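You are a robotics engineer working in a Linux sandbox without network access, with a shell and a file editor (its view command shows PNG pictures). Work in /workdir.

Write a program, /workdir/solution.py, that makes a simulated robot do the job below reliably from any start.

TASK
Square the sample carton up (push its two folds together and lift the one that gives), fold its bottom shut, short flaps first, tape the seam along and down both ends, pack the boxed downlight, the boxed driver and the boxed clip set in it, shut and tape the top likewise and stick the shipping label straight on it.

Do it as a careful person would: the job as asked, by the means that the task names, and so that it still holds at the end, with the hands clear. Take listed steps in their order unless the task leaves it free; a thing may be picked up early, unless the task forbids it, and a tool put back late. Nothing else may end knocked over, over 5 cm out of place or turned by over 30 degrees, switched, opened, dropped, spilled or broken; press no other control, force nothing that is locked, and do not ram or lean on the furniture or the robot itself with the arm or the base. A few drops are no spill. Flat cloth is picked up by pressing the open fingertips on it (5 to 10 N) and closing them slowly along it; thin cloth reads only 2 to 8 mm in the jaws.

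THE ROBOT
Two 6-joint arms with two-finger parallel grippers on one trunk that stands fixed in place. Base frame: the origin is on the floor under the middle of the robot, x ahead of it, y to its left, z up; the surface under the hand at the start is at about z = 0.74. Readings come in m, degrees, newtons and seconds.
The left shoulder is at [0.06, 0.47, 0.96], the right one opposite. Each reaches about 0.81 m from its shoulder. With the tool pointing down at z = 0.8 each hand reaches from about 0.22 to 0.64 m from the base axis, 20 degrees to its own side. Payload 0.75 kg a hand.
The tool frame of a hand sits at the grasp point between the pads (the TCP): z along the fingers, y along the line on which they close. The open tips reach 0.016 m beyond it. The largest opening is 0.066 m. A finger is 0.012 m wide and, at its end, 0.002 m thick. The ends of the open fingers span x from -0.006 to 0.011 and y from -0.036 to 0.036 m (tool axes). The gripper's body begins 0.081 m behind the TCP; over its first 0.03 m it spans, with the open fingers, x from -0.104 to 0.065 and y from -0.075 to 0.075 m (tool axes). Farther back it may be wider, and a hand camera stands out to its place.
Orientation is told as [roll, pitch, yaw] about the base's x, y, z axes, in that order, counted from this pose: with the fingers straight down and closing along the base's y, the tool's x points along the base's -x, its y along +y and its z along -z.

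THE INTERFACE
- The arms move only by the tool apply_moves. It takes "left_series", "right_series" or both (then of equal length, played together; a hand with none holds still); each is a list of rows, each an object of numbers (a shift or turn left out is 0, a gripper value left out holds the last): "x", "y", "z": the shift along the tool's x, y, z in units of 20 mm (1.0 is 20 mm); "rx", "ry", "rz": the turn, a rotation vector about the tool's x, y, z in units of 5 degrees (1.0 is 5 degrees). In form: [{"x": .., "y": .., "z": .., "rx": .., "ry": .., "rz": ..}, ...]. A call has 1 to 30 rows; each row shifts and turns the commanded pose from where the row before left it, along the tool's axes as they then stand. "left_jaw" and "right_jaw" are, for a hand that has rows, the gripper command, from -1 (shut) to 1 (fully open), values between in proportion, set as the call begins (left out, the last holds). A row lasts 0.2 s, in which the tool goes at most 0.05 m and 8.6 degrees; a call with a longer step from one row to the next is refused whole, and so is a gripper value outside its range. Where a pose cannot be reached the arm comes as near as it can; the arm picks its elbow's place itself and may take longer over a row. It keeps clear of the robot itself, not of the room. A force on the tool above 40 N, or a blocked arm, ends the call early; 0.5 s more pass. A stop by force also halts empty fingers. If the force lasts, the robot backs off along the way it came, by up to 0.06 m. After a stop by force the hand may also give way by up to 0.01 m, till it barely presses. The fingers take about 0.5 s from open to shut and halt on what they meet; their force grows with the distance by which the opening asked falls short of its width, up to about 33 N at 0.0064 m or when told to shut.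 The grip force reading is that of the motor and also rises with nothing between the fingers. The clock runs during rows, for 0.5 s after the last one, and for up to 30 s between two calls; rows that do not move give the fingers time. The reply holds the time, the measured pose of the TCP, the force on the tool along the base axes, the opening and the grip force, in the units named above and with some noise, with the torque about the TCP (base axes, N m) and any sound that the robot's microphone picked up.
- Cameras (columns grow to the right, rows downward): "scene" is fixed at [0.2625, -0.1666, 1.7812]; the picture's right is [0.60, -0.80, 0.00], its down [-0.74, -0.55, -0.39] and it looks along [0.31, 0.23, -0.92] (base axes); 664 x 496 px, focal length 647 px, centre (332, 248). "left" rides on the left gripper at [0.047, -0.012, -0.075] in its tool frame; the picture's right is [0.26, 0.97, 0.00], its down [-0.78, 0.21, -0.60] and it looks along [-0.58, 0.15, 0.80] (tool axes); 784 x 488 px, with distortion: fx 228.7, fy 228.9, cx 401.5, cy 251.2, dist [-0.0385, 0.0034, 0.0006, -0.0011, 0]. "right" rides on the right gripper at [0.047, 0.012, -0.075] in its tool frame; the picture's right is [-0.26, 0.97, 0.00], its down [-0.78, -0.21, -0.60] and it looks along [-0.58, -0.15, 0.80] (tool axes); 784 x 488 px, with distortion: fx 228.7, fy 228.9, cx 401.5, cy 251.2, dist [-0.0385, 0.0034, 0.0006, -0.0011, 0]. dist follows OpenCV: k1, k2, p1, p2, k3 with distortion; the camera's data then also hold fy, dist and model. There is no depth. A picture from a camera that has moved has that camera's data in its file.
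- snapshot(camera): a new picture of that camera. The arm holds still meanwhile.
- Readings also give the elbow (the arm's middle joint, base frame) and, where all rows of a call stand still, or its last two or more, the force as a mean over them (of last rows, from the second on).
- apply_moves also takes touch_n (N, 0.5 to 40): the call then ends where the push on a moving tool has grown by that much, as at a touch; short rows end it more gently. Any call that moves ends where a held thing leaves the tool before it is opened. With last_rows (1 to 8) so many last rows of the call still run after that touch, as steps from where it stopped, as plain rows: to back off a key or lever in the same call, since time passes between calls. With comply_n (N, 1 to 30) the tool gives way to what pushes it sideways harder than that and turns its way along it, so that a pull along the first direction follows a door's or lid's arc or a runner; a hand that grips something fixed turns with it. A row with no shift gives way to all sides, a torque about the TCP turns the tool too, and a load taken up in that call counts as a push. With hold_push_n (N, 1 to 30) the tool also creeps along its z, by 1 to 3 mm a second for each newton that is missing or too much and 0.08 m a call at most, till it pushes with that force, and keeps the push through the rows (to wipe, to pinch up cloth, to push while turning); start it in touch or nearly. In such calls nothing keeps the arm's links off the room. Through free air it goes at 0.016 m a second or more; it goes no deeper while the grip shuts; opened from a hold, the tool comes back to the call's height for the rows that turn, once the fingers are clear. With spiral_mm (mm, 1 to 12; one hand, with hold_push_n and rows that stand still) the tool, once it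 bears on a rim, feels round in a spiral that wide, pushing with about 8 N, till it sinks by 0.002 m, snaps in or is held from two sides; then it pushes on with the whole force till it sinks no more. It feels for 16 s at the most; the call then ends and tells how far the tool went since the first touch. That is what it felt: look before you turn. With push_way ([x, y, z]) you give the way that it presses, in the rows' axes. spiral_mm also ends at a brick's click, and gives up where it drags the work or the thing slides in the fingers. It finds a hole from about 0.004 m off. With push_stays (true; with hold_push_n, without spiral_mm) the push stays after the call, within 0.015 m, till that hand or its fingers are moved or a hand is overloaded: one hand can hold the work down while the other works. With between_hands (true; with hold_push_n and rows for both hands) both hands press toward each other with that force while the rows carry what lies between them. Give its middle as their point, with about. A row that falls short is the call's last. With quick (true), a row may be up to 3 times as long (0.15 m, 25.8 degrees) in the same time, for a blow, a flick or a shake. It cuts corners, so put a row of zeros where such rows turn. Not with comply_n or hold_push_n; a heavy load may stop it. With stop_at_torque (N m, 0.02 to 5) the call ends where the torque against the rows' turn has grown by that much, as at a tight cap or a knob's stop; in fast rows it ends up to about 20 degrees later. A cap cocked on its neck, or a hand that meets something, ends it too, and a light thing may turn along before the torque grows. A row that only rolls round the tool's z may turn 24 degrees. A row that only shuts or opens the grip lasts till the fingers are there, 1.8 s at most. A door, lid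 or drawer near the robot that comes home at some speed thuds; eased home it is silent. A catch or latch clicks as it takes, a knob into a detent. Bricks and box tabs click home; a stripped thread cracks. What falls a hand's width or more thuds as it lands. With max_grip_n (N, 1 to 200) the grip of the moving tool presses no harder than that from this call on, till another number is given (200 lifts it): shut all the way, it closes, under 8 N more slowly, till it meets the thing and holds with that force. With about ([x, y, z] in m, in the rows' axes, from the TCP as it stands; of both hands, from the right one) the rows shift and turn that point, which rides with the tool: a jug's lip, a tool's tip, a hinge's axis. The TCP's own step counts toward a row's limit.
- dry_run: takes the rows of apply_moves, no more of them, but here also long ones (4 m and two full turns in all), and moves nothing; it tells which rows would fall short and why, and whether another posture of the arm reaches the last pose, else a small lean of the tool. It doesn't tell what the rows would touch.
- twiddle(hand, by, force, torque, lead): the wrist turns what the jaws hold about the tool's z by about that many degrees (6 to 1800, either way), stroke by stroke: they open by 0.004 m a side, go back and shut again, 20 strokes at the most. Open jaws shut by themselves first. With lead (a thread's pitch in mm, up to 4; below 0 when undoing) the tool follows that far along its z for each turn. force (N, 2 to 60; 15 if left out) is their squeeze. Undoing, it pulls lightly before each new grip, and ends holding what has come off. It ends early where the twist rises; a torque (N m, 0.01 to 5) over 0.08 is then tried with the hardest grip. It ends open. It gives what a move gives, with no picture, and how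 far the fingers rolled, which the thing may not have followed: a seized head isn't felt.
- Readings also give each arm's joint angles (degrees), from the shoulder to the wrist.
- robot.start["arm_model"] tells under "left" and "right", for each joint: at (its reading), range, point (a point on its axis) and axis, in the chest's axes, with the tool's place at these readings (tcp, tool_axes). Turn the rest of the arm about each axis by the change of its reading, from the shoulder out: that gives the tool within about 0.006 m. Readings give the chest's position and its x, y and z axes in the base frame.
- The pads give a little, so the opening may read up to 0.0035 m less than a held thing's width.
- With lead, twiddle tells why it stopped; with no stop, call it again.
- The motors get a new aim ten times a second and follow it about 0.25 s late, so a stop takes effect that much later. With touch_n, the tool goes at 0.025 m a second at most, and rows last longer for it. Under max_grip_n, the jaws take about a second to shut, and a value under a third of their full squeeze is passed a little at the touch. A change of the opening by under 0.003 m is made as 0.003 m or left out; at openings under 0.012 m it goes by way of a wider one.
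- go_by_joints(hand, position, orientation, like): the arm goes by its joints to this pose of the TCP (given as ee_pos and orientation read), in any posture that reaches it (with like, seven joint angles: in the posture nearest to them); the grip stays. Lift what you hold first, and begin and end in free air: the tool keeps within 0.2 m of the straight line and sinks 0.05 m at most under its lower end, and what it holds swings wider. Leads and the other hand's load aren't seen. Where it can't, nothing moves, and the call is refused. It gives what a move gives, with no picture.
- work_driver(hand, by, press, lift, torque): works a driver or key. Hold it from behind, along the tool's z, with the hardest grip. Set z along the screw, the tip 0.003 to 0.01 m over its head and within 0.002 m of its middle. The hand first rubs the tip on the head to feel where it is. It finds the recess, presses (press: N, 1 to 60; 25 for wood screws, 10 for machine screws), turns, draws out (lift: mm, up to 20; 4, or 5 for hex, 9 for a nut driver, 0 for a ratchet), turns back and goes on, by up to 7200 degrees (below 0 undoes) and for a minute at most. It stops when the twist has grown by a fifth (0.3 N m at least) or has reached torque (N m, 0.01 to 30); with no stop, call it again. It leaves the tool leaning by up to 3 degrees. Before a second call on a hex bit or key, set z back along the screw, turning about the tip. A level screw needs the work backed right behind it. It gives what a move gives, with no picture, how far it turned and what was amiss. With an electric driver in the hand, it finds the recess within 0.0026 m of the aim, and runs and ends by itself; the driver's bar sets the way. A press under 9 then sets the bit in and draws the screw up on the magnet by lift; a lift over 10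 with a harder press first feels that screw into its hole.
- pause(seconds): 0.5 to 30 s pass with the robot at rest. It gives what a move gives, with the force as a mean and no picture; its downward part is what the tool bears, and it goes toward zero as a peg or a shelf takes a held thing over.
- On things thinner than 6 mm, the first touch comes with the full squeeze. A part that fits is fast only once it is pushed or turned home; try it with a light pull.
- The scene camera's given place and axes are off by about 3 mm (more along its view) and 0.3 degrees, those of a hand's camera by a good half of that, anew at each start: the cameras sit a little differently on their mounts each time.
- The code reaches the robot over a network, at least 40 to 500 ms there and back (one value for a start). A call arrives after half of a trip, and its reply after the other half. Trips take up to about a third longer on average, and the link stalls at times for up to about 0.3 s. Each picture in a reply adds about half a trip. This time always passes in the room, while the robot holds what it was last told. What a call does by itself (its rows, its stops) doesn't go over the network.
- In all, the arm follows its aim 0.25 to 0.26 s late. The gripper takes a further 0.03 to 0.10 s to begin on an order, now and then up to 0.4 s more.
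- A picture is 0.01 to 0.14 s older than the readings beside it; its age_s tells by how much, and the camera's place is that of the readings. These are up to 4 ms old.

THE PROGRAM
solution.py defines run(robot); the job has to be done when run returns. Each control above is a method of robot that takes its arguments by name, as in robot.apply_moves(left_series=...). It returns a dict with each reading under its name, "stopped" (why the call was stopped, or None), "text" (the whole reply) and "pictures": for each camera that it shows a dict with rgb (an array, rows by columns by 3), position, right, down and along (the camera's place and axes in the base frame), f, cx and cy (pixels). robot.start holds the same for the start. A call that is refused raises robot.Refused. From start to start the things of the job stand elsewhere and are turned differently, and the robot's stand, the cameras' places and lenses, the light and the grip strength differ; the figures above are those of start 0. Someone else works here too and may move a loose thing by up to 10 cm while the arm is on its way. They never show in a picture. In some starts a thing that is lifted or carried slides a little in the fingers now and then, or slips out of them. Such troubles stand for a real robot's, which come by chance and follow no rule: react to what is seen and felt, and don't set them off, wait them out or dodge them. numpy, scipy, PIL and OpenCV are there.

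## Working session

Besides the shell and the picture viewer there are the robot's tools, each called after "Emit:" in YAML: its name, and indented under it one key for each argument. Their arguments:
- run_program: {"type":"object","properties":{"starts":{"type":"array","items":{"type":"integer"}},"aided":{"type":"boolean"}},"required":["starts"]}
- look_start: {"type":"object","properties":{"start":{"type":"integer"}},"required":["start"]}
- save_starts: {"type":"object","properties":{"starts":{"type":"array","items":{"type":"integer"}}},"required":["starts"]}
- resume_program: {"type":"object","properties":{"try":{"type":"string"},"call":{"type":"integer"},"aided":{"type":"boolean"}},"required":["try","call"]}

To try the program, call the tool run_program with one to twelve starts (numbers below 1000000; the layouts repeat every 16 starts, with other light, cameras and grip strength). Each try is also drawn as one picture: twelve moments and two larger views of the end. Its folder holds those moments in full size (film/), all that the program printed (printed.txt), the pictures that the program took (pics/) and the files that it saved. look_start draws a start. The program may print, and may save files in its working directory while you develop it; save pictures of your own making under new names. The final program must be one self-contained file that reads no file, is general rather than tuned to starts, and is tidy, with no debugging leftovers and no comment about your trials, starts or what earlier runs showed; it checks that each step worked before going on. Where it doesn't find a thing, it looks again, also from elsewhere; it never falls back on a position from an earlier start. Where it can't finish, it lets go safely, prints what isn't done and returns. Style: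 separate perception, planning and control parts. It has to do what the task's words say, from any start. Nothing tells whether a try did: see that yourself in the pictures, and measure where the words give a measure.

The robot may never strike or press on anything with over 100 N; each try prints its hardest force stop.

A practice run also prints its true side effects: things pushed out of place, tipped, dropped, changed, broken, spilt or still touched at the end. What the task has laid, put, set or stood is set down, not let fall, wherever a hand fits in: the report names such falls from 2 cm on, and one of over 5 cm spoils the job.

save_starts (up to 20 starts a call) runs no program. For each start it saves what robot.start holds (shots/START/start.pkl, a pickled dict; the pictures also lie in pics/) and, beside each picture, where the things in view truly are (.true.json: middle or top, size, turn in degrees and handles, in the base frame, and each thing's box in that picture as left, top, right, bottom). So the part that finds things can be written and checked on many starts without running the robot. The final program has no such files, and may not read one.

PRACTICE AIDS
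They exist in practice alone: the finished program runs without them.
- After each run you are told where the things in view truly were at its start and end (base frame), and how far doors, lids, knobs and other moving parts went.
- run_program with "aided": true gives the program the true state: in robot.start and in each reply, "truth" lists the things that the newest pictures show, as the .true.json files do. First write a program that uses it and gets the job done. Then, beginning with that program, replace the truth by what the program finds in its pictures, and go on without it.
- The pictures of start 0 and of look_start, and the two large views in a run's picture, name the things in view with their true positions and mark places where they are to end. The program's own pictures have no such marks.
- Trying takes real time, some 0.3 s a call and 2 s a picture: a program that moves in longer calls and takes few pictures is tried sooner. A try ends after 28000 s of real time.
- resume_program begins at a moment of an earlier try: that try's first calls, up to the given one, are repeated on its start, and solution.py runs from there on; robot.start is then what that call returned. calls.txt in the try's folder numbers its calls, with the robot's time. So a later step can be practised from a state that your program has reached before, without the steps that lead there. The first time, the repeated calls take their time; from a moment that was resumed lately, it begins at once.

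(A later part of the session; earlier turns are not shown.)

Emit:
run_program:
  starts: [0,2,3,4,6,7,8,9,10,11,12,13]
  aided: true

```text
start 0: the program ran to its end; ended at 1402 s after 631 calls; force stops 0; side effects: none; picture: runs/091_start0/film.png
truly, at the start (base frame, m): boxed downlight middle [0.659, 0.42, 0.761], turned 134.0 degrees; sample carton inside top [0.43, 0.081, 0.828], turned -90.0 degrees; boxed driver middle [0.39, 0.306, 0.756], turned -177.0 degrees; boxed clip set middle [0.688, 0.228, 0.755], turned -43.0 degrees; shipping label middle [0.71, -0.204, 0.815], turned -90.0 degrees; sample carton back bottom flap middle [0.381, -0.089, 0.752], turned to 0.0 degrees (shut 90.0, open 0.0); sample carton back wall middle [0.475, -0.089, 0.752], turned to 178.0 degrees (shut 90.0, open 0.0); sample carton front bottom flap middle [0.381, 0.081, 0.742], turned to 0.0 degrees (shut 90.0, open 0.0); sample carton left bottom flap middle [0.385, 0.116, 0.749], turned to 0.0 degrees (shut 90.0, open 0.0); sample carton left wall middle [0.475, 0.116, 0.749], turned to 2.0 degrees (shut 90.0, open 0.0); sample carton back top flap middle [0.569, -0.089, 0.752], turned to 0.0 degrees (shut 90.0, open 0.0); sample carton front top flap middle [0.569, 0.081, 0.742], turned to 0.0 degrees (shut 90.0, open 0.0); sample carton left top flap middle [0.565, 0.116, 0.749], turned to 0.0 degrees (shut 90.0, open 0.0); red tape gun middle [0.499, -0.357, 0.769], turned 5.0 degrees
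truly, at the end (base frame, m): sample carton middle [0.327, -0.04, 0.792], turned 91.0 degrees; boxed downlight middle [0.357, -0.043, 0.768], turned -89.0 degrees; sample carton inside top [0.414, -0.038, 0.748], turned 91.0 degrees; boxed driver middle [0.438, 0.012, 0.763], turned 91.0 degrees; boxed clip set middle [0.44, -0.098, 0.762], turned -88.0 degrees; shipping label middle [0.71, -0.204, 0.815], turned -90.0 degrees
truly, parts that move: sample carton back bottom flap turns from 90 (shut) to 0 (open) degrees: 0 at the start, -0.4 to 90.4 on the way, 90 at the end; sample carton back wall turns from 90 (shut) to 0 (open) degrees: 178 at the start, 45 to 178 on the way, 92.3 at the end; sample carton front bottom flap turns from 90 (shut) to 0 (open) degrees: 0 at the start, -0.2 to 90.4 on the way, 90 at the end; sample carton left bottom flap turns from 90 (shut) to 0 (open) degrees: 0 at the start, 0 to 154.2 on the way, 89.7 at the end; sample carton left wall turns from 90 (shut) to 0 (open) degrees: 2 at the start, 2 to 135 on the way, 87.7 at the end; sample carton back top flap turns from 90 (shut) to 0 (open) degrees: 0 at the start, -5.4 to 3.7 on the way, -1.2 at the end; sample carton front top flap turns from 90 (shut) to 0 (open) degrees: 0 at the start, -2.1 to 1.6 on the way, 0.2 at the end; sample carton left top flap turns from 90 (shut) to 0 (open) degrees: 0 at the start, 0 to 124.4 on the way, 75.2 at the end
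Trouble: the driver is not in the hand
Trouble: a short flap does not stay down
Trouble: a short flap does not stay down
Trouble: a short flap does not stay down

start 2: the program ran to its end; ended at 1780 s after 925 calls; force stops 0; side effects: none; picture: runs/091_start2/film.png
truly, at the start (base frame, m): sample carton middle [0.375, -0.019, 0.742], turned -90.0 degrees; boxed downlight middle [0.459, 0.278, 0.761], turned -105.0 degrees; sample carton inside top [0.33, -0.019, 0.828], turned -90.0 degrees; boxed driver middle [0.582, -0.021, 0.756], turned 45.0 degrees; boxed clip set middle [0.221, 0.209, 0.755], turned -92.0 degrees; shipping label middle [0.61, -0.304, 0.815], turned -90.0 degrees; sample carton left wall middle [0.375, 0.016, 0.749], turned to 2.0 degrees (shut 90.0, open 0.0); sample carton left top flap middle [0.465, 0.016, 0.749], turned to 0.0 degrees (shut 90.0, open 0.0); sample carton left bottom flap middle [0.285, 0.016, 0.749], turned to 0.0 degrees (shut 90.0, open 0.0); sample carton front top flap middle [0.469, -0.019, 0.742], turned to 0.0 degrees (shut 90.0, open 0.0); sample carton front bottom flap middle [0.281, -0.019, 0.742], turned to 0.0 degrees (shut 90.0, open 0.0); sample carton back bottom flap middle [0.281, -0.189, 0.752], turned to 0.0 degrees (shut 90.0, open 0.0); sample carton back wall middle [0.375, -0.189, 0.752], turned to 178.0 degrees (shut 90.0, open 0.0); sample carton back top flap middle [0.469, -0.189, 0.752], turned to 0.0 degrees (shut 90.0, open 0.0); leaflet middle [0.764, 0.056, 0.873], turned -90.0 degrees; red tape gun middle [0.399, -0.457, 0.769], turned 5.0 degrees
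truly, at the end (base frame, m): sample carton middle [0.348, -0.121, 0.792], turned 151.0 degrees; shipping label middle [0.367, -0.076, 0.845], turned -118.0 degrees; red tape gun middle [0.396, -0.454, 0.769], turned 6.0 degrees
truly, parts that move: sample carton left wall turns from 90 (shut) to 0 (open) degrees: 2 at the start, 2 to 135 on the way, 88 at the end; sample carton left top flap turns from 90 (shut) to 0 (open) degrees: 0 at the start, 0 to 123.4 on the way, 89.7 at the end; sample carton left bottom flap turns from 90 (shut) to 0 (open) degrees: 0 at the start, 0 to 154.1 on the way, 89.7 at the end; sample carton front top flap turns from 90 (shut) to 0 (open) degrees: 0 at the start, -1.9 to 90.3 on the way, 90 at the end; sample carton front bottom flap turns from 90 (shut) to 0 (open) degrees: 0 at the start, 0 to 90.4 on the way, 90 at the end; sample carton back bottom flap turns from 90 (shut) to 0 (open) degrees: 0 at the start, -0.2 to 90.4 on the way, 89.9 at the end; sample carton back wall turns from 90 (shut) to 0 (open) degrees: 178 at the start, 45 to 178 on the way, 92 at the end; sample carton back top flap turns from 90 (shut) to 0 (open) degrees: 0 at the start, -3.2 to 90.3 on the way, 89.8 at the end

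start 3: the program ran to its end; ended at 924 s after 455 calls; force stops 0; side effects: none; picture: runs/091_start3/film.png
truly, at the start (base frame, m): sample carton middle [0.375, -0.019, 0.742], turned -90.0 degrees; boxed downlight middle [0.511, 0.307, 0.761], turned -18.0 degrees; sample carton inside top [0.33, -0.019, 0.828], turned -90.0 degrees; boxed driver middle [0.406, 0.17, 0.756], turned 120.0 degrees; boxed clip set middle [0.256, 0.273, 0.755], turned -83.0 degrees; shipping label middle [0.61, -0.304, 0.815], turned -90.0 degrees; sample carton back wall middle [0.375, -0.189, 0.752], turned to 178.0 degrees (shut 90.0, open 0.0); sample carton back bottom flap middle [0.281, -0.189, 0.752], turned to 0.0 degrees (shut 90.0, open 0.0); sample carton front bottom flap middle [0.281, -0.019, 0.742], turned to 0.0 degrees (shut 90.0, open 0.0); sample carton left wall middle [0.375, 0.016, 0.749], turned to 2.0 degrees (shut 90.0, open 0.0); sample carton left bottom flap middle [0.285, 0.016, 0.749], turned to 0.0 degrees (shut 90.0, open 0.0); sample carton back top flap middle [0.469, -0.189, 0.752], turned to 0.0 degrees (shut 90.0, open 0.0); sample carton front top flap middle [0.469, -0.019, 0.742], turned to 0.0 degrees (shut 90.0, open 0.0); sample carton left top flap middle [0.465, 0.016, 0.749], turned to 0.0 degrees (shut 90.0, open 0.0); red tape gun middle [0.399, -0.457, 0.769], turned 5.0 degrees; label feeder middle [0.636, -0.304, 0.777], turned -90.0 degrees
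truly, at the end (base frame, m): sample carton middle [0.347, -0.12, 0.876], turned -26.0 degrees; boxed downlight middle [0.511, 0.307, 0.761], turned -18.0 degrees; sample carton inside top [0.386, -0.043, 0.921], turned -26.0 degrees; boxed driver middle [0.344, 0.379, 0.756], turned 180.0 degrees; boxed clip set middle [0.256, 0.273, 0.755], turned -83.0 degrees; shipping label middle [0.61, -0.304, 0.815], turned -90.0 degrees; red tape gun middle [0.397, -0.458, 0.769], turned 5.0 degrees; sample carton front bottom flap middle [0.366, -0.082, 0.927], turned to 90.1 degrees (shut 90.0, open 0.0)
truly, parts that move: sample carton back wall turns from 90 (shut) to 0 (open) degrees: 178 at the start, 45 to 178 on the way, 92 at the end; sample carton back bottom flap turns from 90 (shut) to 0 (open) degrees: 0 at the start, -0.3 to 90.4 on the way, 90.4 at the end; sample carton front bottom flap turns from 90 (shut) to 0 (open) degrees: 0 at the start, 0 to 90.4 on the way, 90.1 at the end; sample carton left wall turns from 90 (shut) to 0 (open) degrees: 2 at the start, 2 to 135 on the way, 88 at the end; sample carton left bottom flap turns from 90 (shut) to 0 (open) degrees: 0 at the start, 0 to 152.5 on the way, 92.9 at the end; sample carton back top flap turns from 90 (shut) to 0 (open) degrees: 0 at the start, 0 to 5 on the way, 2.2 at the end; sample carton front top flap turns from 90 (shut) to 0 (open) degrees: 0 at the start, -2.4 to 2.2 on the way, 0.1 at the end; sample carton left top flap turns from 90 (shut) to 0 (open) degrees: 0 at the start, 0 to 0 on the way, -0 at the end
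Trouble: the driver is not in the hand
Trouble: the right arm's joints cannot follow at [ 0.3 -0.2  0.9]: [  34.   24.  147.  149.   69. -175.]
Trouble: the right arm's joints cannot follow at [ 0.3 -0.2  0.9]: [  34.   24.  147.  148.   68. -175.]
Trouble: the right arm's joints cannot follow at [ 0.3 -0.2  0.9]: [  34.   24.  147.  149.   69. -175.]

start 4: the program ran to its end; ended at 678 s after 310 calls; force stops 0; side effects: order driver was dropped, not set down; boxed driver was let fall 21 cm into its place; picture: runs/091_start4/film.png
truly, at the start (base frame, m): boxed downlight middle [0.493, 0.248, 0.761], turned -69.0 degrees; sample carton inside top [0.35, -0.021, 0.828], turned -96.0 degrees; boxed driver middle [0.589, 0.053, 0.756], turned 93.0 degrees; boxed clip set middle [0.275, 0.23, 0.755], turned 177.0 degrees; shipping label middle [0.584, -0.246, 0.815], turned -89.0 degrees; sample carton back bottom flap middle [0.282, -0.185, 0.752], turned to 0.0 degrees (shut 90.0, open 0.0); sample carton back wall middle [0.376, -0.195, 0.752], turned to 178.0 degrees (shut 90.0, open 0.0); sample carton front bottom flap middle [0.301, -0.016, 0.742], turned to 0.0 degrees (shut 90.0, open 0.0); sample carton left bottom flap middle [0.308, 0.019, 0.749], turned to 0.0 degrees (shut 90.0, open 0.0); sample carton left wall middle [0.398, 0.009, 0.749], turned to 2.0 degrees (shut 90.0, open 0.0); sample carton back top flap middle [0.469, -0.205, 0.752], turned to 0.0 degrees (shut 90.0, open 0.0); sample carton front top flap middle [0.487, -0.036, 0.742], turned to 0.0 degrees (shut 90.0, open 0.0); sample carton left top flap middle [0.487, -0.001, 0.749], turned to 0.0 degrees (shut 90.0, open 0.0); label feeder middle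 [0.61, -0.246, 0.777], turned -89.0 degrees; red tape gun middle [0.456, -0.438, 0.769], turned 6.0 degrees
truly, at the end (base frame, m): sample carton middle [0.365, 0.221, 0.742], turned -86.0 degrees; boxed downlight middle [0.478, 0.395, 0.761], turned 12.0 degrees; sample carton inside top [0.321, 0.217, 0.829], turned -86.0 degrees; boxed driver middle [0.6, 0.398, 0.781], turned -171.0 degrees; boxed clip set middle [0.236, 0.363, 0.755], turned -175.0 degrees; shipping label middle [0.584, -0.246, 0.815], turned -89.0 degrees; sample carton left bottom flap middle [0.272, 0.262, 0.79], turned to 0.4 degrees (shut 90.0, open 0.0); sample carton left wall middle [0.362, 0.269, 0.79], turned to 31.6 degrees (shut 90.0, open 0.0); sample carton left top flap middle [0.451, 0.275, 0.79], turned to 0.0 degrees (shut 90.0, open 0.0); red tape gun middle [0.456, -0.438, 0.769], turned 6.0 degrees
truly, parts that move: sample carton back bottom flap turns from 90 (shut) to 0 (open) degrees: 0 at the start, 0 to 0.1 on the way, 0.1 at the end; sample carton back wall turns from 90 (shut) to 0 (open) degrees: 178 at the start, 89.7 to 178 on the way, 116.7 at the end; sample carton front bottom flap turns from 90 (shut) to 0 (open) degrees: 0 at the start, 0 to 0.3 on the way, -0 at the end; sample carton left bottom flap turns from 90 (shut) to 0 (open) degrees: 0 at the start, 0 to 0.4 on the way, 0.4 at the end; sample carton left wall turns from 90 (shut) to 0 (open) degrees: 2 at the start, 2 to 90.3 on the way, 31.6 at the end; sample carton back top flap turns from 90 (shut) to 0 (open) degrees: 0 at the start, 0 to 0.1 on the way, 0.1 at the end; sample carton front top flap turns from 90 (shut) to 0 (open) degrees: 0 at the start, 0 to 0.4 on the way, 0.1 at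 the end; sample carton left top flap turns from 90 (shut) to 0 (open) degrees: 0 at the start, 0 to 0 on the way, 0 at the end
Trouble: the left hand is held up by something
Trouble: the right arm's joints cannot follow at [0.4 0.1 0.9]: [56. 62. 24. 24. 65. 48.]
Trouble: the right arm's joints cannot follow at [0.4 0.1 0.9]: [56. 65. 18. 24. 69. 48.]
Trouble: the right arm's joints cannot follow at [0.4 0.1 0.9]: [57. 67. 13. 23. 70. 50.]

start 6: the program ran to its end; ended at 1668 s after 764 calls; force stops 0; side effects: none; picture: runs/091_start6/film.png
truly, at the start (base frame, m): sample carton middle [0.425, -0.069, 0.742], turned -90.0 degrees; boxed downlight middle [0.558, 0.236, 0.761], turned 100.0 degrees; sample carton inside top [0.38, -0.069, 0.828], turned -90.0 degrees; boxed driver middle [0.455, 0.196, 0.756], turned -94.0 degrees; boxed clip set middle [0.348, 0.267, 0.755], turned -172.0 degrees; shipping label middle [0.66, -0.354, 0.815], turned -90.0 degrees; sample carton back bottom flap middle [0.331, -0.239, 0.752], turned to 0.0 degrees (shut 90.0, open 0.0); sample carton front bottom flap middle [0.331, -0.069, 0.742], turned to 0.0 degrees (shut 90.0, open 0.0); sample carton left bottom flap middle [0.335, -0.034, 0.749], turned to 0.0 degrees (shut 90.0, open 0.0); sample carton back wall middle [0.425, -0.239, 0.752], turned to 178.0 degrees (shut 90.0, open 0.0); sample carton left wall middle [0.425, -0.034, 0.749], turned to 2.0 degrees (shut 90.0, open 0.0); sample carton back top flap middle [0.519, -0.239, 0.752], turned to 0.0 degrees (shut 90.0, open 0.0); sample carton front top flap middle [0.519, -0.069, 0.742], turned to 0.0 degrees (shut 90.0, open 0.0); sample carton left top flap middle [0.515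, -0.034, 0.749], turned to 0.0 degrees (shut 90.0, open 0.0)
truly, at the end (base frame, m): sample carton middle [0.342, -0.097, 0.792], turned 150.0 degrees; boxed downlight middle [0.356, -0.071, 0.768], turned -30.0 degrees; sample carton inside top [0.386, -0.022, 0.748], turned 150.0 degrees; boxed driver middle [0.362, 0.021, 0.763], turned 148.0 degrees; boxed clip set middle [0.449, -0.029, 0.762], turned -29.0 degrees; shipping label middle [0.66, -0.354, 0.815], turned -90.0 degrees; red tape gun middle [0.447, -0.508, 0.769], turned 6.0 degrees
truly, parts that move: sample carton back bottom flap turns from 90 (shut) to 0 (open) degrees: 0 at the start, -0.4 to 90.4 on the way, 89.9 at the end; sample carton front bottom flap turns from 90 (shut) to 0 (open) degrees: 0 at the start, -0.3 to 90.4 on the way, 90 at the end; sample carton left bottom flap turns from 90 (shut) to 0 (open) degrees: 0 at the start, 0 to 153.1 on the way, 89.7 at the end; sample carton back wall turns from 90 (shut) to 0 (open) degrees: 178 at the start, 45 to 178 on the way, 92 at the end; sample carton left wall turns from 90 (shut) to 0 (open) degrees: 2 at the start, 2 to 135 on the way, 88 at the end; sample carton back top flap turns from 90 (shut) to 0 (open) degrees: 0 at the start, -2.4 to 90.3 on the way, 57.7 at the end; sample carton front top flap turns from 90 (shut) to 0 (open) degrees: 0 at the start, -1.2 to 90.3 on the way, 53.2 at the end; sample carton left top flap turns from 90 (shut) to 0 (open) degrees: 0 at the start, 0 to 123.9 on the way, 88.9 at the end
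Trouble: the long flaps are not shut
Trouble: the long flaps are not shut
Trouble: the long flaps are not shut

start 7: the program ran to its end; ended at 1886 s after 930 calls; force stops 0; side effects: none; picture: runs/091_start7/film.png
truly, at the start (base frame, m): sample carton middle [0.407, -0.105, 0.742], turned -85.0 degrees; boxed downlight middle [0.489, 0.127, 0.761], turned 63.0 degrees; sample carton inside top [0.362, -0.109, 0.828], turned -85.0 degrees; boxed driver middle [0.293, 0.184, 0.756], turned -12.0 degrees; boxed clip set middle [0.301, 0.083, 0.755], turned -99.0 degrees; shipping label middle [0.67, -0.392, 0.815], turned -99.0 degrees; sample carton front bottom flap middle [0.313, -0.113, 0.742], turned to 0.0 degrees (shut 90.0, open 0.0); sample carton left bottom flap middle [0.314, -0.078, 0.749], turned to 0.0 degrees (shut 90.0, open 0.0); sample carton back bottom flap middle [0.327, -0.283, 0.752], turned to 0.0 degrees (shut 90.0, open 0.0); sample carton left wall middle [0.404, -0.07, 0.749], turned to 2.0 degrees (shut 90.0, open 0.0); sample carton back wall middle [0.421, -0.275, 0.752], turned to 178.0 degrees (shut 90.0, open 0.0); sample carton left top flap middle [0.493, -0.063, 0.749], turned to 0.0 degrees (shut 90.0, open 0.0); sample carton front top flap middle [0.5, -0.098, 0.742], turned to 0.0 degrees (shut 90.0, open 0.0); sample carton back top flap middle [0.514, -0.267, 0.752], turned to 0.0 degrees (shut 90.0, open 0.0)
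truly, at the end (base frame, m): sample carton middle [0.287, -0.083, 0.792], turned 158.0 degrees; shipping label middle [0.298, -0.039, 0.845], turned -112.0 degrees; red tape gun middle [0.378, -0.589, 0.769], turned 15.0 degrees
truly, parts that move: sample carton front bottom flap turns from 90 (shut) to 0 (open) degrees: 0 at the start, 0 to 90.4 on the way, 90 at the end; sample carton left bottom flap turns from 90 (shut) to 0 (open) degrees: 0 at the start, 0 to 154.2 on the way, 89.7 at the end; sample carton back bottom flap turns from 90 (shut) to 0 (open) degrees: 0 at the start, 0 to 90.5 on the way, 90 at the end; sample carton left wall turns from 90 (shut) to 0 (open) degrees: 2 at the start, 2 to 135 on the way, 89.6 at the end; sample carton back wall turns from 90 (shut) to 0 (open) degrees: 178 at the start, 45 to 178 on the way, 90.4 at the end; sample carton left top flap turns from 90 (shut) to 0 (open) degrees: 0 at the start, 0 to 122.2 on the way, 89.7 at the end; sample carton front top flap turns from 90 (shut) to 0 (open) degrees: 0 at the start, -2.2 to 90.3 on the way, 89.9 at the end; sample carton back top flap turns from 90 (shut) to 0 (open) degrees: 0 at the start, -1.5 to 90.3 on the way, 89 at the end
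Trouble: a move was stopped: stopped in row 9 (left hand): the held thing left the tool; the commanded pose is now the measured one

start 8: the program ran to its end; ended at 578 s after 285 calls; force stops 0; side effects: none; picture: runs/091_start8/film.png
truly, at the start (base frame, m): sample carton middle [0.391, -0.049, 0.742], turned -79.0 degrees; boxed downlight middle [0.553, 0.284, 0.761], turned 2.0 degrees; sample carton inside top [0.347, -0.058, 0.828], turned -79.0 degrees; boxed driver middle [0.575, 0.043, 0.756], turned -52.0 degrees; boxed clip set middle [0.278, 0.346, 0.755], turned -19.0 degrees; shipping label middle [0.628, -0.265, 0.815], turned -97.0 degrees; sample carton back wall middle [0.423, -0.216, 0.752], turned to 178.0 degrees (shut 90.0, open 0.0); sample carton back bottom flap middle [0.33, -0.234, 0.752], turned to 0.0 degrees (shut 90.0, open 0.0); sample carton back top flap middle [0.515, -0.199, 0.752], turned to 0.0 degrees (shut 90.0, open 0.0); sample carton front bottom flap middle [0.299, -0.067, 0.742], turned to 0.0 degrees (shut 90.0, open 0.0); sample carton left wall middle [0.385, -0.015, 0.749], turned to 2.0 degrees (shut 90.0, open 0.0); sample carton left bottom flap middle [0.296, -0.032, 0.749], turned to 0.0 degrees (shut 90.0, open 0.0); sample carton front top flap middle [0.483, -0.032, 0.742], turned to 0.0 degrees (shut 90.0, open 0.0); sample carton left top flap middle [0.473, 0.002, 0.749], turned to 0.0 degrees (shut 90.0, open 0.0); label feeder middle [0.653, -0.268, 0.777], turned -97.0 degrees; red tape gun middle [0.489, -0.484, 0.769], turned -8.0 degrees
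truly, at the end (base frame, m): sample carton middle [0.379, 0.229, 0.742], turned -89.0 degrees; boxed downlight middle [0.583, 0.368, 0.761], turned -15.0 degrees; sample carton inside top [0.334, 0.228, 0.828], turned -89.0 degrees; boxed driver middle [0.603, 0.222, 0.756], turned -90.0 degrees; boxed clip set middle [0.272, 0.383, 0.755], turned 1.0 degrees; shipping label middle [0.628, -0.265, 0.815], turned -97.0 degrees; sample carton left bottom flap middle [0.288, 0.276, 0.79], turned to 0.2 degrees (shut 90.0, open 0.0); sample carton left wall middle [0.378, 0.277, 0.79], turned to 31.5 degrees (shut 90.0, open 0.0); red tape gun middle [0.489, -0.484, 0.769], turned -8.0 degrees; sample carton left top flap middle [0.468, 0.278, 0.789], turned to 1.3 degrees (shut 90.0, open 0.0)
truly, parts that move: sample carton back wall turns from 90 (shut) to 0 (open) degrees: 178 at the start, 89.9 to 178 on the way, 117.6 at the end; sample carton back bottom flap turns from 90 (shut) to 0 (open) degrees: 0 at the start, 0 to 0.1 on the way, 0.1 at the end; sample carton back top flap turns from 90 (shut) to 0 (open) degrees: 0 at the start, 0 to 0.1 on the way, 0.1 at the end; sample carton front bottom flap turns from 90 (shut) to 0 (open) degrees: 0 at the start, 0 to 0.2 on the way, 0 at the end; sample carton left wall turns from 90 (shut) to 0 (open) degrees: 2 at the start, 2 to 90.1 on the way, 31.5 at the end; sample carton left bottom flap turns from 90 (shut) to 0 (open) degrees: 0 at the start, 0 to 0.2 on the way, 0.2 at the end; sample carton front top flap turns from 90 (shut) to 0 (open) degrees: 0 at the start, 0 to 0.4 on the way, 0.3 at the end; sample carton left top flap turns from 90 (shut) to 0 (open) degrees: 0 at the start, 0 to 1.6 on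 the way, 1.3 at the end
Trouble: the left hand is held up by something
Trouble: the right arm's joints cannot follow at [0.4 0.1 0.9]: [56. 62. 25. 23. 64. 49.]
Trouble: the right arm's joints cannot follow at [0.4 0.1 0.9]: [57. 62. 24. 24. 63. 49.]
Trouble: the right arm's joints cannot follow at [0.4 0.1 0.9]: [57. 64. 20. 23. 64. 51.]

start 9: the program ran to its end; ended at 1724 s after 902 calls; force stops 0; side effects: none; picture: runs/091_start9/film.png
truly, at the start (base frame, m): sample carton middle [0.375, -0.019, 0.742], turned -90.0 degrees; boxed downlight middle [0.545, 0.195, 0.761], turned -158.0 degrees; sample carton inside top [0.33, -0.019, 0.828], turned -90.0 degrees; boxed driver middle [0.396, 0.333, 0.756], turned -171.0 degrees; boxed clip set middle [0.391, 0.218, 0.755], turned 64.0 degrees; shipping label middle [0.61, -0.304, 0.815], turned -90.0 degrees; sample carton back wall middle [0.375, -0.189, 0.752], turned to 178.0 degrees (shut 90.0, open 0.0); sample carton back bottom flap middle [0.281, -0.189, 0.752], turned to 0.0 degrees (shut 90.0, open 0.0); sample carton front bottom flap middle [0.281, -0.019, 0.742], turned to 0.0 degrees (shut 90.0, open 0.0); sample carton left wall middle [0.375, 0.016, 0.749], turned to 2.0 degrees (shut 90.0, open 0.0); sample carton left bottom flap middle [0.285, 0.016, 0.749], turned to 0.0 degrees (shut 90.0, open 0.0); sample carton back top flap middle [0.469, -0.189, 0.752], turned to 0.0 degrees (shut 90.0, open 0.0); sample carton front top flap middle [0.469, -0.019, 0.742], turned to 0.0 degrees (shut 90.0, open 0.0); sample carton left top flap middle [0.465, 0.016, 0.749], turned to 0.0 degrees (shut 90.0, open 0.0); leaflet middle [0.764, 0.056, 0.873], turned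 -90.0 degrees; label feeder middle [0.636, -0.304, 0.777], turned -90.0 degrees
truly, at the end (base frame, m): sample carton middle [0.346, -0.121, 0.792], turned 150.0 degrees; shipping label middle [0.366, -0.079, 0.845], turned -121.0 degrees; red tape gun middle [0.39, -0.452, 0.769], turned 4.0 degrees
truly, parts that move: sample carton back wall turns from 90 (shut) to 0 (open) degrees: 178 at the start, 45 to 178 on the way, 92.1 at the end; sample carton back bottom flap turns from 90 (shut) to 0 (open) degrees: 0 at the start, -0.2 to 90.4 on the way, 89.9 at the end; sample carton front bottom flap turns from 90 (shut) to 0 (open) degrees: 0 at the start, 0 to 90.4 on the way, 90 at the end; sample carton left wall turns from 90 (shut) to 0 (open) degrees: 2 at the start, 2 to 135 on the way, 87.9 at the end; sample carton left bottom flap turns from 90 (shut) to 0 (open) degrees: 0 at the start, 0 to 153.9 on the way, 89.7 at the end; sample carton back top flap turns from 90 (shut) to 0 (open) degrees: 0 at the start, -1 to 90.3 on the way, 89.8 at the end; sample carton front top flap turns from 90 (shut) to 0 (open) degrees: 0 at the start, -2.5 to 90.3 on the way, 89.9 at the end; sample carton left top flap turns from 90 (shut) to 0 (open) degrees: 0 at the start, 0 to 124.4 on the way, 89.7 at the end

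start 10: the program ran to its end; ended at 1197 s after 603 calls; force stops 0; side effects: none; picture: runs/091_start10/film.png
truly, at the start (base frame, m): sample carton middle [0.474, -0.017, 0.742], turned -97.0 degrees; boxed downlight middle [0.457, 0.318, 0.761], turned -152.0 degrees; sample carton inside top [0.43, -0.012, 0.828], turned -97.0 degrees; boxed driver middle [0.287, 0.178, 0.756], turned -74.0 degrees; boxed clip set middle [0.296, 0.343, 0.755], turned 62.0 degrees; shipping label middle [0.635, -0.247, 0.815], turned -100.0 degrees; sample carton back bottom flap middle [0.361, -0.175, 0.752], turned to 0.0 degrees (shut 90.0, open 0.0); sample carton back wall middle [0.454, -0.186, 0.752], turned to 178.0 degrees (shut 90.0, open 0.0); sample carton front bottom flap middle [0.381, -0.006, 0.742], turned to 0.0 degrees (shut 90.0, open 0.0); sample carton left bottom flap middle [0.389, 0.028, 0.749], turned to 0.0 degrees (shut 90.0, open 0.0); sample carton left wall middle [0.478, 0.018, 0.749], turned to 2.0 degrees (shut 90.0, open 0.0); sample carton back top flap middle [0.547, -0.197, 0.752], turned to 0.0 degrees (shut 90.0, open 0.0); sample carton front top flap middle [0.567, -0.028, 0.742], turned to 0.0 degrees (shut 90.0, open 0.0); sample carton left top flap middle [0.567, 0.007, 0.749], turned to 0.0 degrees (shut 90.0, open 0.0); label feeder middle [0.661, -0.252, 0.777], turned -100.0 degrees
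truly, at the end (base frame, m): sample carton middle [0.361, -0.058, 0.792], turned -180.0 degrees; boxed driver middle [0.274, 0.442, 0.756], turned -1.0 degrees; boxed clip set middle [0.296, 0.343, 0.755], turned 62.0 degrees; sample carton back top flap middle [0.354, 0.116, 0.886], turned to 0.3 degrees (shut 90.0, open 0.0)
truly, parts that move: sample carton back bottom flap turns from 90 (shut) to 0 (open) degrees: 0 at the start, -0.4 to 90.4 on the way, 90.2 at the end; sample carton back wall turns from 90 (shut) to 0 (open) degrees: 178 at the start, 45 to 178 on the way, 92.2 at the end; sample carton front bottom flap turns from 90 (shut) to 0 (open) degrees: 0 at the start, -0.4 to 90.4 on the way, 90.2 at the end; sample carton left bottom flap turns from 90 (shut) to 0 (open) degrees: 0 at the start, 0 to 153.4 on the way, 90 at the end; sample carton left wall turns from 90 (shut) to 0 (open) degrees: 2 at the start, 2 to 135 on the way, 87.8 at the end; sample carton back top flap turns from 90 (shut) to 0 (open) degrees: 0 at the start, -1 to 3.9 on the way, 0.3 at the end; sample carton front top flap turns from 90 (shut) to 0 (open) degrees: 0 at the start, -2 to 2.3 on the way, 0.6 at the end; sample carton left top flap turns from 90 (shut) to 0 (open) degrees: 0 at the start, 0 to 0 on the way, -0 at the end
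Trouble: the downlight does not lie where it was set
Trouble: the long flaps are not shut
Trouble: the left hand is held up by something
Trouble: the left hand is held up by something
Trouble: the left hand is held up by something

start 11: the program ran to its end; ended at 1624 s after 825 calls; force stops 0; side effects: none; picture: runs/091_start11/film.png
truly, at the start (base frame, m): sample carton middle [0.378, 0.009, 0.742], turned -102.0 degrees; boxed downlight middle [0.495, 0.324, 0.761], turned -60.0 degrees; sample carton inside top [0.334, 0.018, 0.828], turned -102.0 degrees; boxed driver middle [0.305, 0.422, 0.756], turned 6.0 degrees; boxed clip set middle [0.321, 0.292, 0.755], turned -37.0 degrees; shipping label middle [0.66, -0.255, 0.815], turned -91.0 degrees; sample carton back wall middle [0.343, -0.158, 0.752], turned to 178.0 degrees (shut 90.0, open 0.0); sample carton back bottom flap middle [0.251, -0.138, 0.752], turned to 0.0 degrees (shut 90.0, open 0.0); sample carton left wall middle [0.385, 0.043, 0.749], turned to 2.0 degrees (shut 90.0, open 0.0); sample carton back top flap middle [0.434, -0.177, 0.752], turned to 0.0 degrees (shut 90.0, open 0.0); sample carton front bottom flap middle [0.286, 0.028, 0.742], turned to 0.0 degrees (shut 90.0, open 0.0); sample carton left bottom flap middle [0.297, 0.062, 0.749], turned to 0.0 degrees (shut 90.0, open 0.0); sample carton front top flap middle [0.469, -0.011, 0.742], turned to 0.0 degrees (shut 90.0, open 0.0); sample carton left top flap middle [0.473, 0.024, 0.749], turned to 0.0 degrees (shut 90.0, open 0.0); leaflet middle [0.727, 0.136, 0.873], turned -86.0 degrees; red tape gun middle [0.428, -0.428, 0.769], turned -16.0 degrees
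truly, at the end (base frame, m): sample carton middle [0.345, -0.12, 0.792], turned 149.0 degrees; shipping label middle [0.366, -0.077, 0.845], turned -121.0 degrees; red tape gun middle [0.426, -0.425, 0.769], turned -17.0 degrees
truly, parts that move: sample carton back wall turns from 90 (shut) to 0 (open) degrees: 178 at the start, 45 to 178 on the way, 92.2 at the end; sample carton back bottom flap turns from 90 (shut) to 0 (open) degrees: 0 at the start, -0.5 to 90.4 on the way, 89.9 at the end; sample carton left wall turns from 90 (shut) to 0 (open) degrees: 2 at the start, 2 to 135 on the way, 87.8 at the end; sample carton back top flap turns from 90 (shut) to 0 (open) degrees: 0 at the start, -3 to 90.3 on the way, 89.9 at the end; sample carton front bottom flap turns from 90 (shut) to 0 (open) degrees: 0 at the start, 0 to 90.4 on the way, 90 at the end; sample carton left bottom flap turns from 90 (shut) to 0 (open) degrees: 0 at the start, 0 to 153.6 on the way, 89.7 at the end; sample carton front top flap turns from 90 (shut) to 0 (open) degrees: 0 at the start, -2.4 to 90.3 on the way, 90.1 at the end; sample carton left top flap turns from 90 (shut) to 0 (open) degrees: 0 at the start, 0 to 124.4 on the way, 89.9 at the end

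start 12: the program ran to its end; ended at 988 s after 505 calls; force stops 0; side effects: none; picture: runs/091_start12/film.png
truly, at the start (base frame, m): sample carton middle [0.427, -0.102, 0.742], turned -88.0 degrees; boxed downlight middle [0.651, 0.137, 0.761], turned 67.0 degrees; sample carton inside top [0.382, -0.104, 0.828], turned -88.0 degrees; boxed driver middle [0.413, 0.124, 0.756], turned 97.0 degrees; boxed clip set middle [0.547, 0.334, 0.755], turned 90.0 degrees; shipping label middle [0.713, -0.28, 0.815], turned -70.0 degrees; sample carton left bottom flap middle [0.336, -0.07, 0.749], turned to 0.0 degrees (shut 90.0, open 0.0); sample carton front bottom flap middle [0.333, -0.106, 0.742], turned to 0.0 degrees (shut 90.0, open 0.0); sample carton left wall middle [0.425, -0.067, 0.749], turned to 2.0 degrees (shut 90.0, open 0.0); sample carton back bottom flap middle [0.339, -0.275, 0.752], turned to 0.0 degrees (shut 90.0, open 0.0); sample carton back wall middle [0.433, -0.272, 0.752], turned to 178.0 degrees (shut 90.0, open 0.0); sample carton left top flap middle [0.515, -0.064, 0.749], turned to 0.0 degrees (shut 90.0, open 0.0); sample carton front top flap middle [0.521, -0.099, 0.742], turned to 0.0 degrees (shut 90.0, open 0.0); sample carton back top flap middle [0.527, -0.269, 0.752], turned to 0.0 degrees (shut 90.0, open 0.0)
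truly, at the end (base frame, m): sample carton middle [0.385, -0.055, 0.792], turned -180.0 degrees; boxed downlight middle [0.595, 0.42, 0.761], turned 150.0 degrees; sample carton inside top [0.384, 0.031, 0.748], turned -180.0 degrees; boxed driver middle [0.417, 0.342, 0.756], turned 180.0 degrees; boxed clip set middle [0.547, 0.334, 0.755], turned 90.0 degrees; shipping label middle [0.713, -0.28, 0.815], turned -70.0 degrees; sample carton back top flap middle [0.378, 0.117, 0.886], turned to 1.2 degrees (shut 90.0, open 0.0)
truly, parts that move: sample carton left bottom flap turns from 90 (shut) to 0 (open) degrees: 0 at the start, 0 to 154 on the way, 90.3 at the end; sample carton front bottom flap turns from 90 (shut) to 0 (open) degrees: 0 at the start, 0 to 90.4 on the way, 90.2 at the end; sample carton left wall turns from 90 (shut) to 0 (open) degrees: 2 at the start, 2 to 135 on the way, 87.9 at the end; sample carton back bottom flap turns from 90 (shut) to 0 (open) degrees: 0 at the start, -0.3 to 90.4 on the way, 90.2 at the end; sample carton back wall turns from 90 (shut) to 0 (open) degrees: 178 at the start, 45 to 178 on the way, 92.1 at the end; sample carton left top flap turns from 90 (shut) to 0 (open) degrees: 0 at the start, 0 to 0 on the way, -0 at the end; sample carton front top flap turns from 90 (shut) to 0 (open) degrees: 0 at the start, -2.3 to 2.4 on the way, -0.2 at the end; sample carton back top flap turns from 90 (shut) to 0 (open) degrees: 0 at the start, -0.3 to 4.6 on the way, 1.2 at the end
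Trouble: the downlight has been moved
Trouble: the downlight cannot be taken so that it goes into the carton
Trouble: the downlight cannot be taken so that it goes into the carton

start 13: the program ran to its end; ended at 1893 s after 975 calls; force stops 0; side effects: none; picture: runs/091_start13/film.png
truly, at the start (base frame, m): sample carton middle [0.35, -0.073, 0.742], turned -103.0 degrees; boxed downlight middle [0.545, 0.239, 0.761], turned 69.0 degrees; sample carton inside top [0.306, -0.063, 0.828], turned -103.0 degrees; boxed driver middle [0.356, 0.312, 0.756], turned 36.0 degrees; boxed clip set middle [0.263, 0.189, 0.755], turned -166.0 degrees; shipping label middle [0.723, -0.276, 0.815], turned -102.0 degrees; sample carton back wall middle [0.312, -0.239, 0.752], turned to 178.0 degrees (shut 90.0, open 0.0); sample carton left wall middle [0.357, -0.039, 0.749], turned to 2.0 degrees (shut 90.0, open 0.0); sample carton front bottom flap middle [0.258, -0.052, 0.742], turned to 0.0 degrees (shut 90.0, open 0.0); sample carton back bottom flap middle [0.22, -0.218, 0.752], turned to 0.0 degrees (shut 90.0, open 0.0); sample carton left bottom flap middle [0.27, -0.019, 0.749], turned to 0.0 degrees (shut 90.0, open 0.0); sample carton front top flap middle [0.441, -0.094, 0.742], turned to 0.0 degrees (shut 90.0, open 0.0); sample carton back top flap middle [0.403, -0.259, 0.752], turned to 0.0 degrees (shut 90.0, open 0.0); sample carton left top flap middle [0.445, -0.059, 0.749], turned to 0.0 degrees (shut 90.0, open 0.0); red tape gun middle [0.482, -0.422, 0.769], turned 10.0 degrees
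truly, at the end (base frame, m): sample carton middle [0.341, -0.096, 0.792], turned 149.0 degrees; shipping label middle [0.36, -0.056, 0.845], turned -122.0 degrees; red tape gun middle [0.477, -0.421, 0.769], turned 11.0 degrees
truly, parts that move: sample carton back wall turns from 90 (shut) to 0 (open) degrees: 178 at the start, 45 to 178 on the way, 91.9 at the end; sample carton left wall turns from 90 (shut) to 0 (open) degrees: 2 at the start, 2 to 135 on the way, 88.1 at the end; sample carton front bottom flap turns from 90 (shut) to 0 (open) degrees: 0 at the start, -0.1 to 90.4 on the way, 90 at the end; sample carton back bottom flap turns from 90 (shut) to 0 (open) degrees: 0 at the start, -0.5 to 90.4 on the way, 90 at the end; sample carton left bottom flap turns from 90 (shut) to 0 (open) degrees: 0 at the start, 0 to 153.6 on the way, 89.8 at the end; sample carton front top flap turns from 90 (shut) to 0 (open) degrees: 0 at the start, -3 to 90.3 on the way, 90.2 at the end; sample carton back top flap turns from 90 (shut) to 0 (open) degrees: 0 at the start, -1.5 to 90.3 on the way, 89.9 at the end; sample carton left top flap turns from 90 (shut) to 0 (open) degrees: 0 at the start, 0 to 123.6 on the way, 89.9 at the end
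Trouble: the long flaps are not shut
Trouble: the long flaps are not shut
Trouble: the long flaps are not shut
```

```bash
cd /workdir; cat dev/logs.sh; for s in 4 8; do echo "== $s"; grep -v "postures" runs/091_start$s/log.txt | cut -c1-260 | sed -n 1,40p | grep -vE "^\S+ T est|has |at " | head -24; done
```

```text
#!/bin/bash
# logs.sh RUN [grep-pattern] [width]
for d in $(ls -d /workdir/runs/${1}*); do echo "## $(basename $d)"; grep -E "${2:-.}" $d/log.txt | sed -E 's/np.float64//g; s/ +/ /g; s/\[ /[/g; s/ \]/]/g; s#/workdir/dev/##g' | cut -c1-${3:-230}; done
== 4
65/112 cal [ 391.6 -108.6   83.5] [100 100 100 100 100 100 100 100 100  99 100 100  98 100 100 100 100 100 100 100 100 100] [ 0.7  0.6 -0.4 -1.7 -2.7  1.4] [-1.7 -0.5 -0.2  4.7 -0.4 -0.5]
65/112 table 0.19600000000000006 0.500000000000001 [644.  24. 740.]
66/126 === MARK before making room
115/220    SETTLE left 0.025 [-14.5  -1.1 -15.5] [-3.7  1.8 12.6]
116/222    SETTLE left 0.012 [-13.1  -1.6 -15.8] [11.5 -0.4 17.1]
116/222 TROUBLE Trouble the left hand is held up by something make_room:2205 <genexpr>:2205 set_aside:2224 transfer:2259 set_down:2284
116/222      l [599 402 785] miss [13  2 16 -1 -3  1] F [12  0 17] op 45 q [   8   33  101  -19   16 -152] |
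118/227 HEARD thud
125/236 C seen 247/247 doubt 0.2 [256] est [ 391 -108  747] yaw 83.5 th 2 up [0 0 0 0] | true [ 385 -110  747] yaw 83.8 top [ 99 -11   0] th=2
167/305     slid {'left': np.float64(0.0038929024178658844), 'right': np.float64(-0.0031811274487655306)} l [342  83 749] miss [ 2 -2  1  0  0  0] F [ 4 -6  5] op 0 q [52 38 92  7 47 47] | r [ 387 -208  755] miss [ 2 -8  0  0  0 -1] F [-2 -6 11] op 0 q [ 41  3
177/323 === MARK before squaring the carton up
191/360 C arc est [389 -94 746] yaw 90.1 th 2 up [0 0 0 0] | true [383 -20 829] yaw 90.7 top [100   1   0] th=83
191/360      l [385 113 741] miss [-4 -2  0  0  0 -1] F [0 3 6] op 0 q [ 32  39 110  86  38 -43] | r [ 389 -156  909] miss [-1  7  7  1  0  0] F [-2 -5  5] op 0 q [45 22 87 -4 71 43] |
202/394 C seen 226/238 doubt 0.3 [228, 220, 221] est [391 -80 787] yaw 90.6 th 31 up [0 0 0 0] | true [383 -20 828] yaw 90.7 top [100   1   0] th=83
202/394    slide 0.0
210/418 C square est [391 -80 787] yaw 90.6 th 31 up [0 0 0 0] | true [384  -7 835] yaw 91.3 top [100   2   0] th=85
210/418      l [393 119 741] miss [4 2 0 0 0 1] F [1 3 9] op 0 q [ 31  39 110  86  38 -43] | r [ 390 -117  912] miss [-1  3  5  0  0  1] F [-3 -4  0] op 45 q [ 33  16 108  53  47  -8] |
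212/423 STOPPED stopped in row 3 (right hand): the held thing left the tool; the commanded pose is now the measured one
== 8
65/96 cal [ 405.2 -132.9  100.6] [100 100 100 100 100 100 100 100 100  99 100 100 100 100 100 100 100  98 100 100 100 100] [-0.4 -0.4 -0.   1.7  0.2 -1.1] [ 0.7 -0.9  0.6 -1.2  0.2 -1.7]
65/96 table 0.18800000000000006 0.504000000000001 [668.  52. 740.]
66/110 === MARK before making room
90/150    SETTLE left 0.025 [-12.9   5.7 -25. ] [-10.9   0.5  18.9]
90/150 TROUBLE Trouble the left hand is held up by something make_room:2205 <genexpr>:2205 set_aside:2224 transfer:2259 set_down:2284
90/150      l [597 374 788] miss [13 -6 25 -1 -3  0] F [-11   0  19] op 45 q [  13   34  101  -27   14 -144] |
95/171    SETTLE left 0.012 [ 1.4 -2.1  6.9] [ 8.3 -6.1 -3.5]
108/190 C seen 249/249 doubt 0.3 [258] est [ 405 -133  747] yaw 100.6 th 2 up [0 0 0 0] | true [ 407 -132  747] yaw 100.7 top [98 19  0] th=2
151/253     slid {'left': np.float64(0.002185104680203498), 'right': np.float64(-0.0015265132125177328)} l [336  84 750] miss [-4 -1  0  0  0  0] F [ 4 -7  2] op 0 q [53 38 93  3 44 50] | r [ 389 -206  753] miss [ 4 -6  0  0  0  0] F [-2 -4  7] op 0 q [ 38  33
161/268 === MARK before squaring the carton up
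174/300 C arc est [388 -95 746] yaw 92.1 th 2 up [0 0 0 0] | true [389 -22 829] yaw 92.8 top [100   5   0] th=83
174/300      l [379 110 742] miss [-2 -4  1  0  0 -1] F [-2  3  8] op 0 q [ 34  39 112  86  34 -42] | r [ 390 -160  908] miss [-1  5  7  1 -1  0] F [-4 -6  4] op 0 q [43 22 86  1 71 42] |
185/333 C seen 231/235 doubt 0.3 [238, 229, 229] est [390 -84 786] yaw 92.7 th 30 up [0 0 0 0] | true [392 -84 787] yaw 92.9 top [100   5   0] th=30
185/333    slide 0.0
193/356 STOPPED stopped in row 4 (right hand): the held thing left the tool; the commanded pose is now the measured one
196/359 C square est [390 -84 786] yaw 92.7 th 30 up [0 0 0 0] | true [390  -8 837] yaw 93.0 top [100   5  -1] th=86
196/359      l [383 114 743] miss [2 1 2 0 0 0] F [1 0 1] op 0 q [ 34  38 113  87  33 -42] | r [ 392 -117  914] miss [ 0  7  7  1 -1  0] F [-1 -2 -1] op 46 q [ 30  17 106  59  48  -8] |
199/365 STOPPED stopped in row 8 (right hand): the held thing left the tool; the commanded pose is now the measured one
203/374 C over est [390 -84 786] yaw 92.7 th 30 up [0 0 0 0] | true [384 149 802] yaw 92.6 top [100   5   0] th=43
203/374      l [ 374  290 1031] miss [ 1  1 10 -1 -2  0] F [ 0  0 -2] op 0 q [ 13  -8 108  29  72   9] | r [385  -7 855] miss [-2  1 -3 -1  0  0] F [-3 -6  0] op 50 q [49 37 74 20 54 39] |
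214/434 C seen 263/281 doubt 0.2 [-80, -78, -94, -90, -22, 123, 254, -32] est [383 143 791] yaw 92.4 th 34 up [0 0 0 0] | true [385 144 791] yaw 92.9 top [100   5  -1] th=33
214/434    slide 0.0
```

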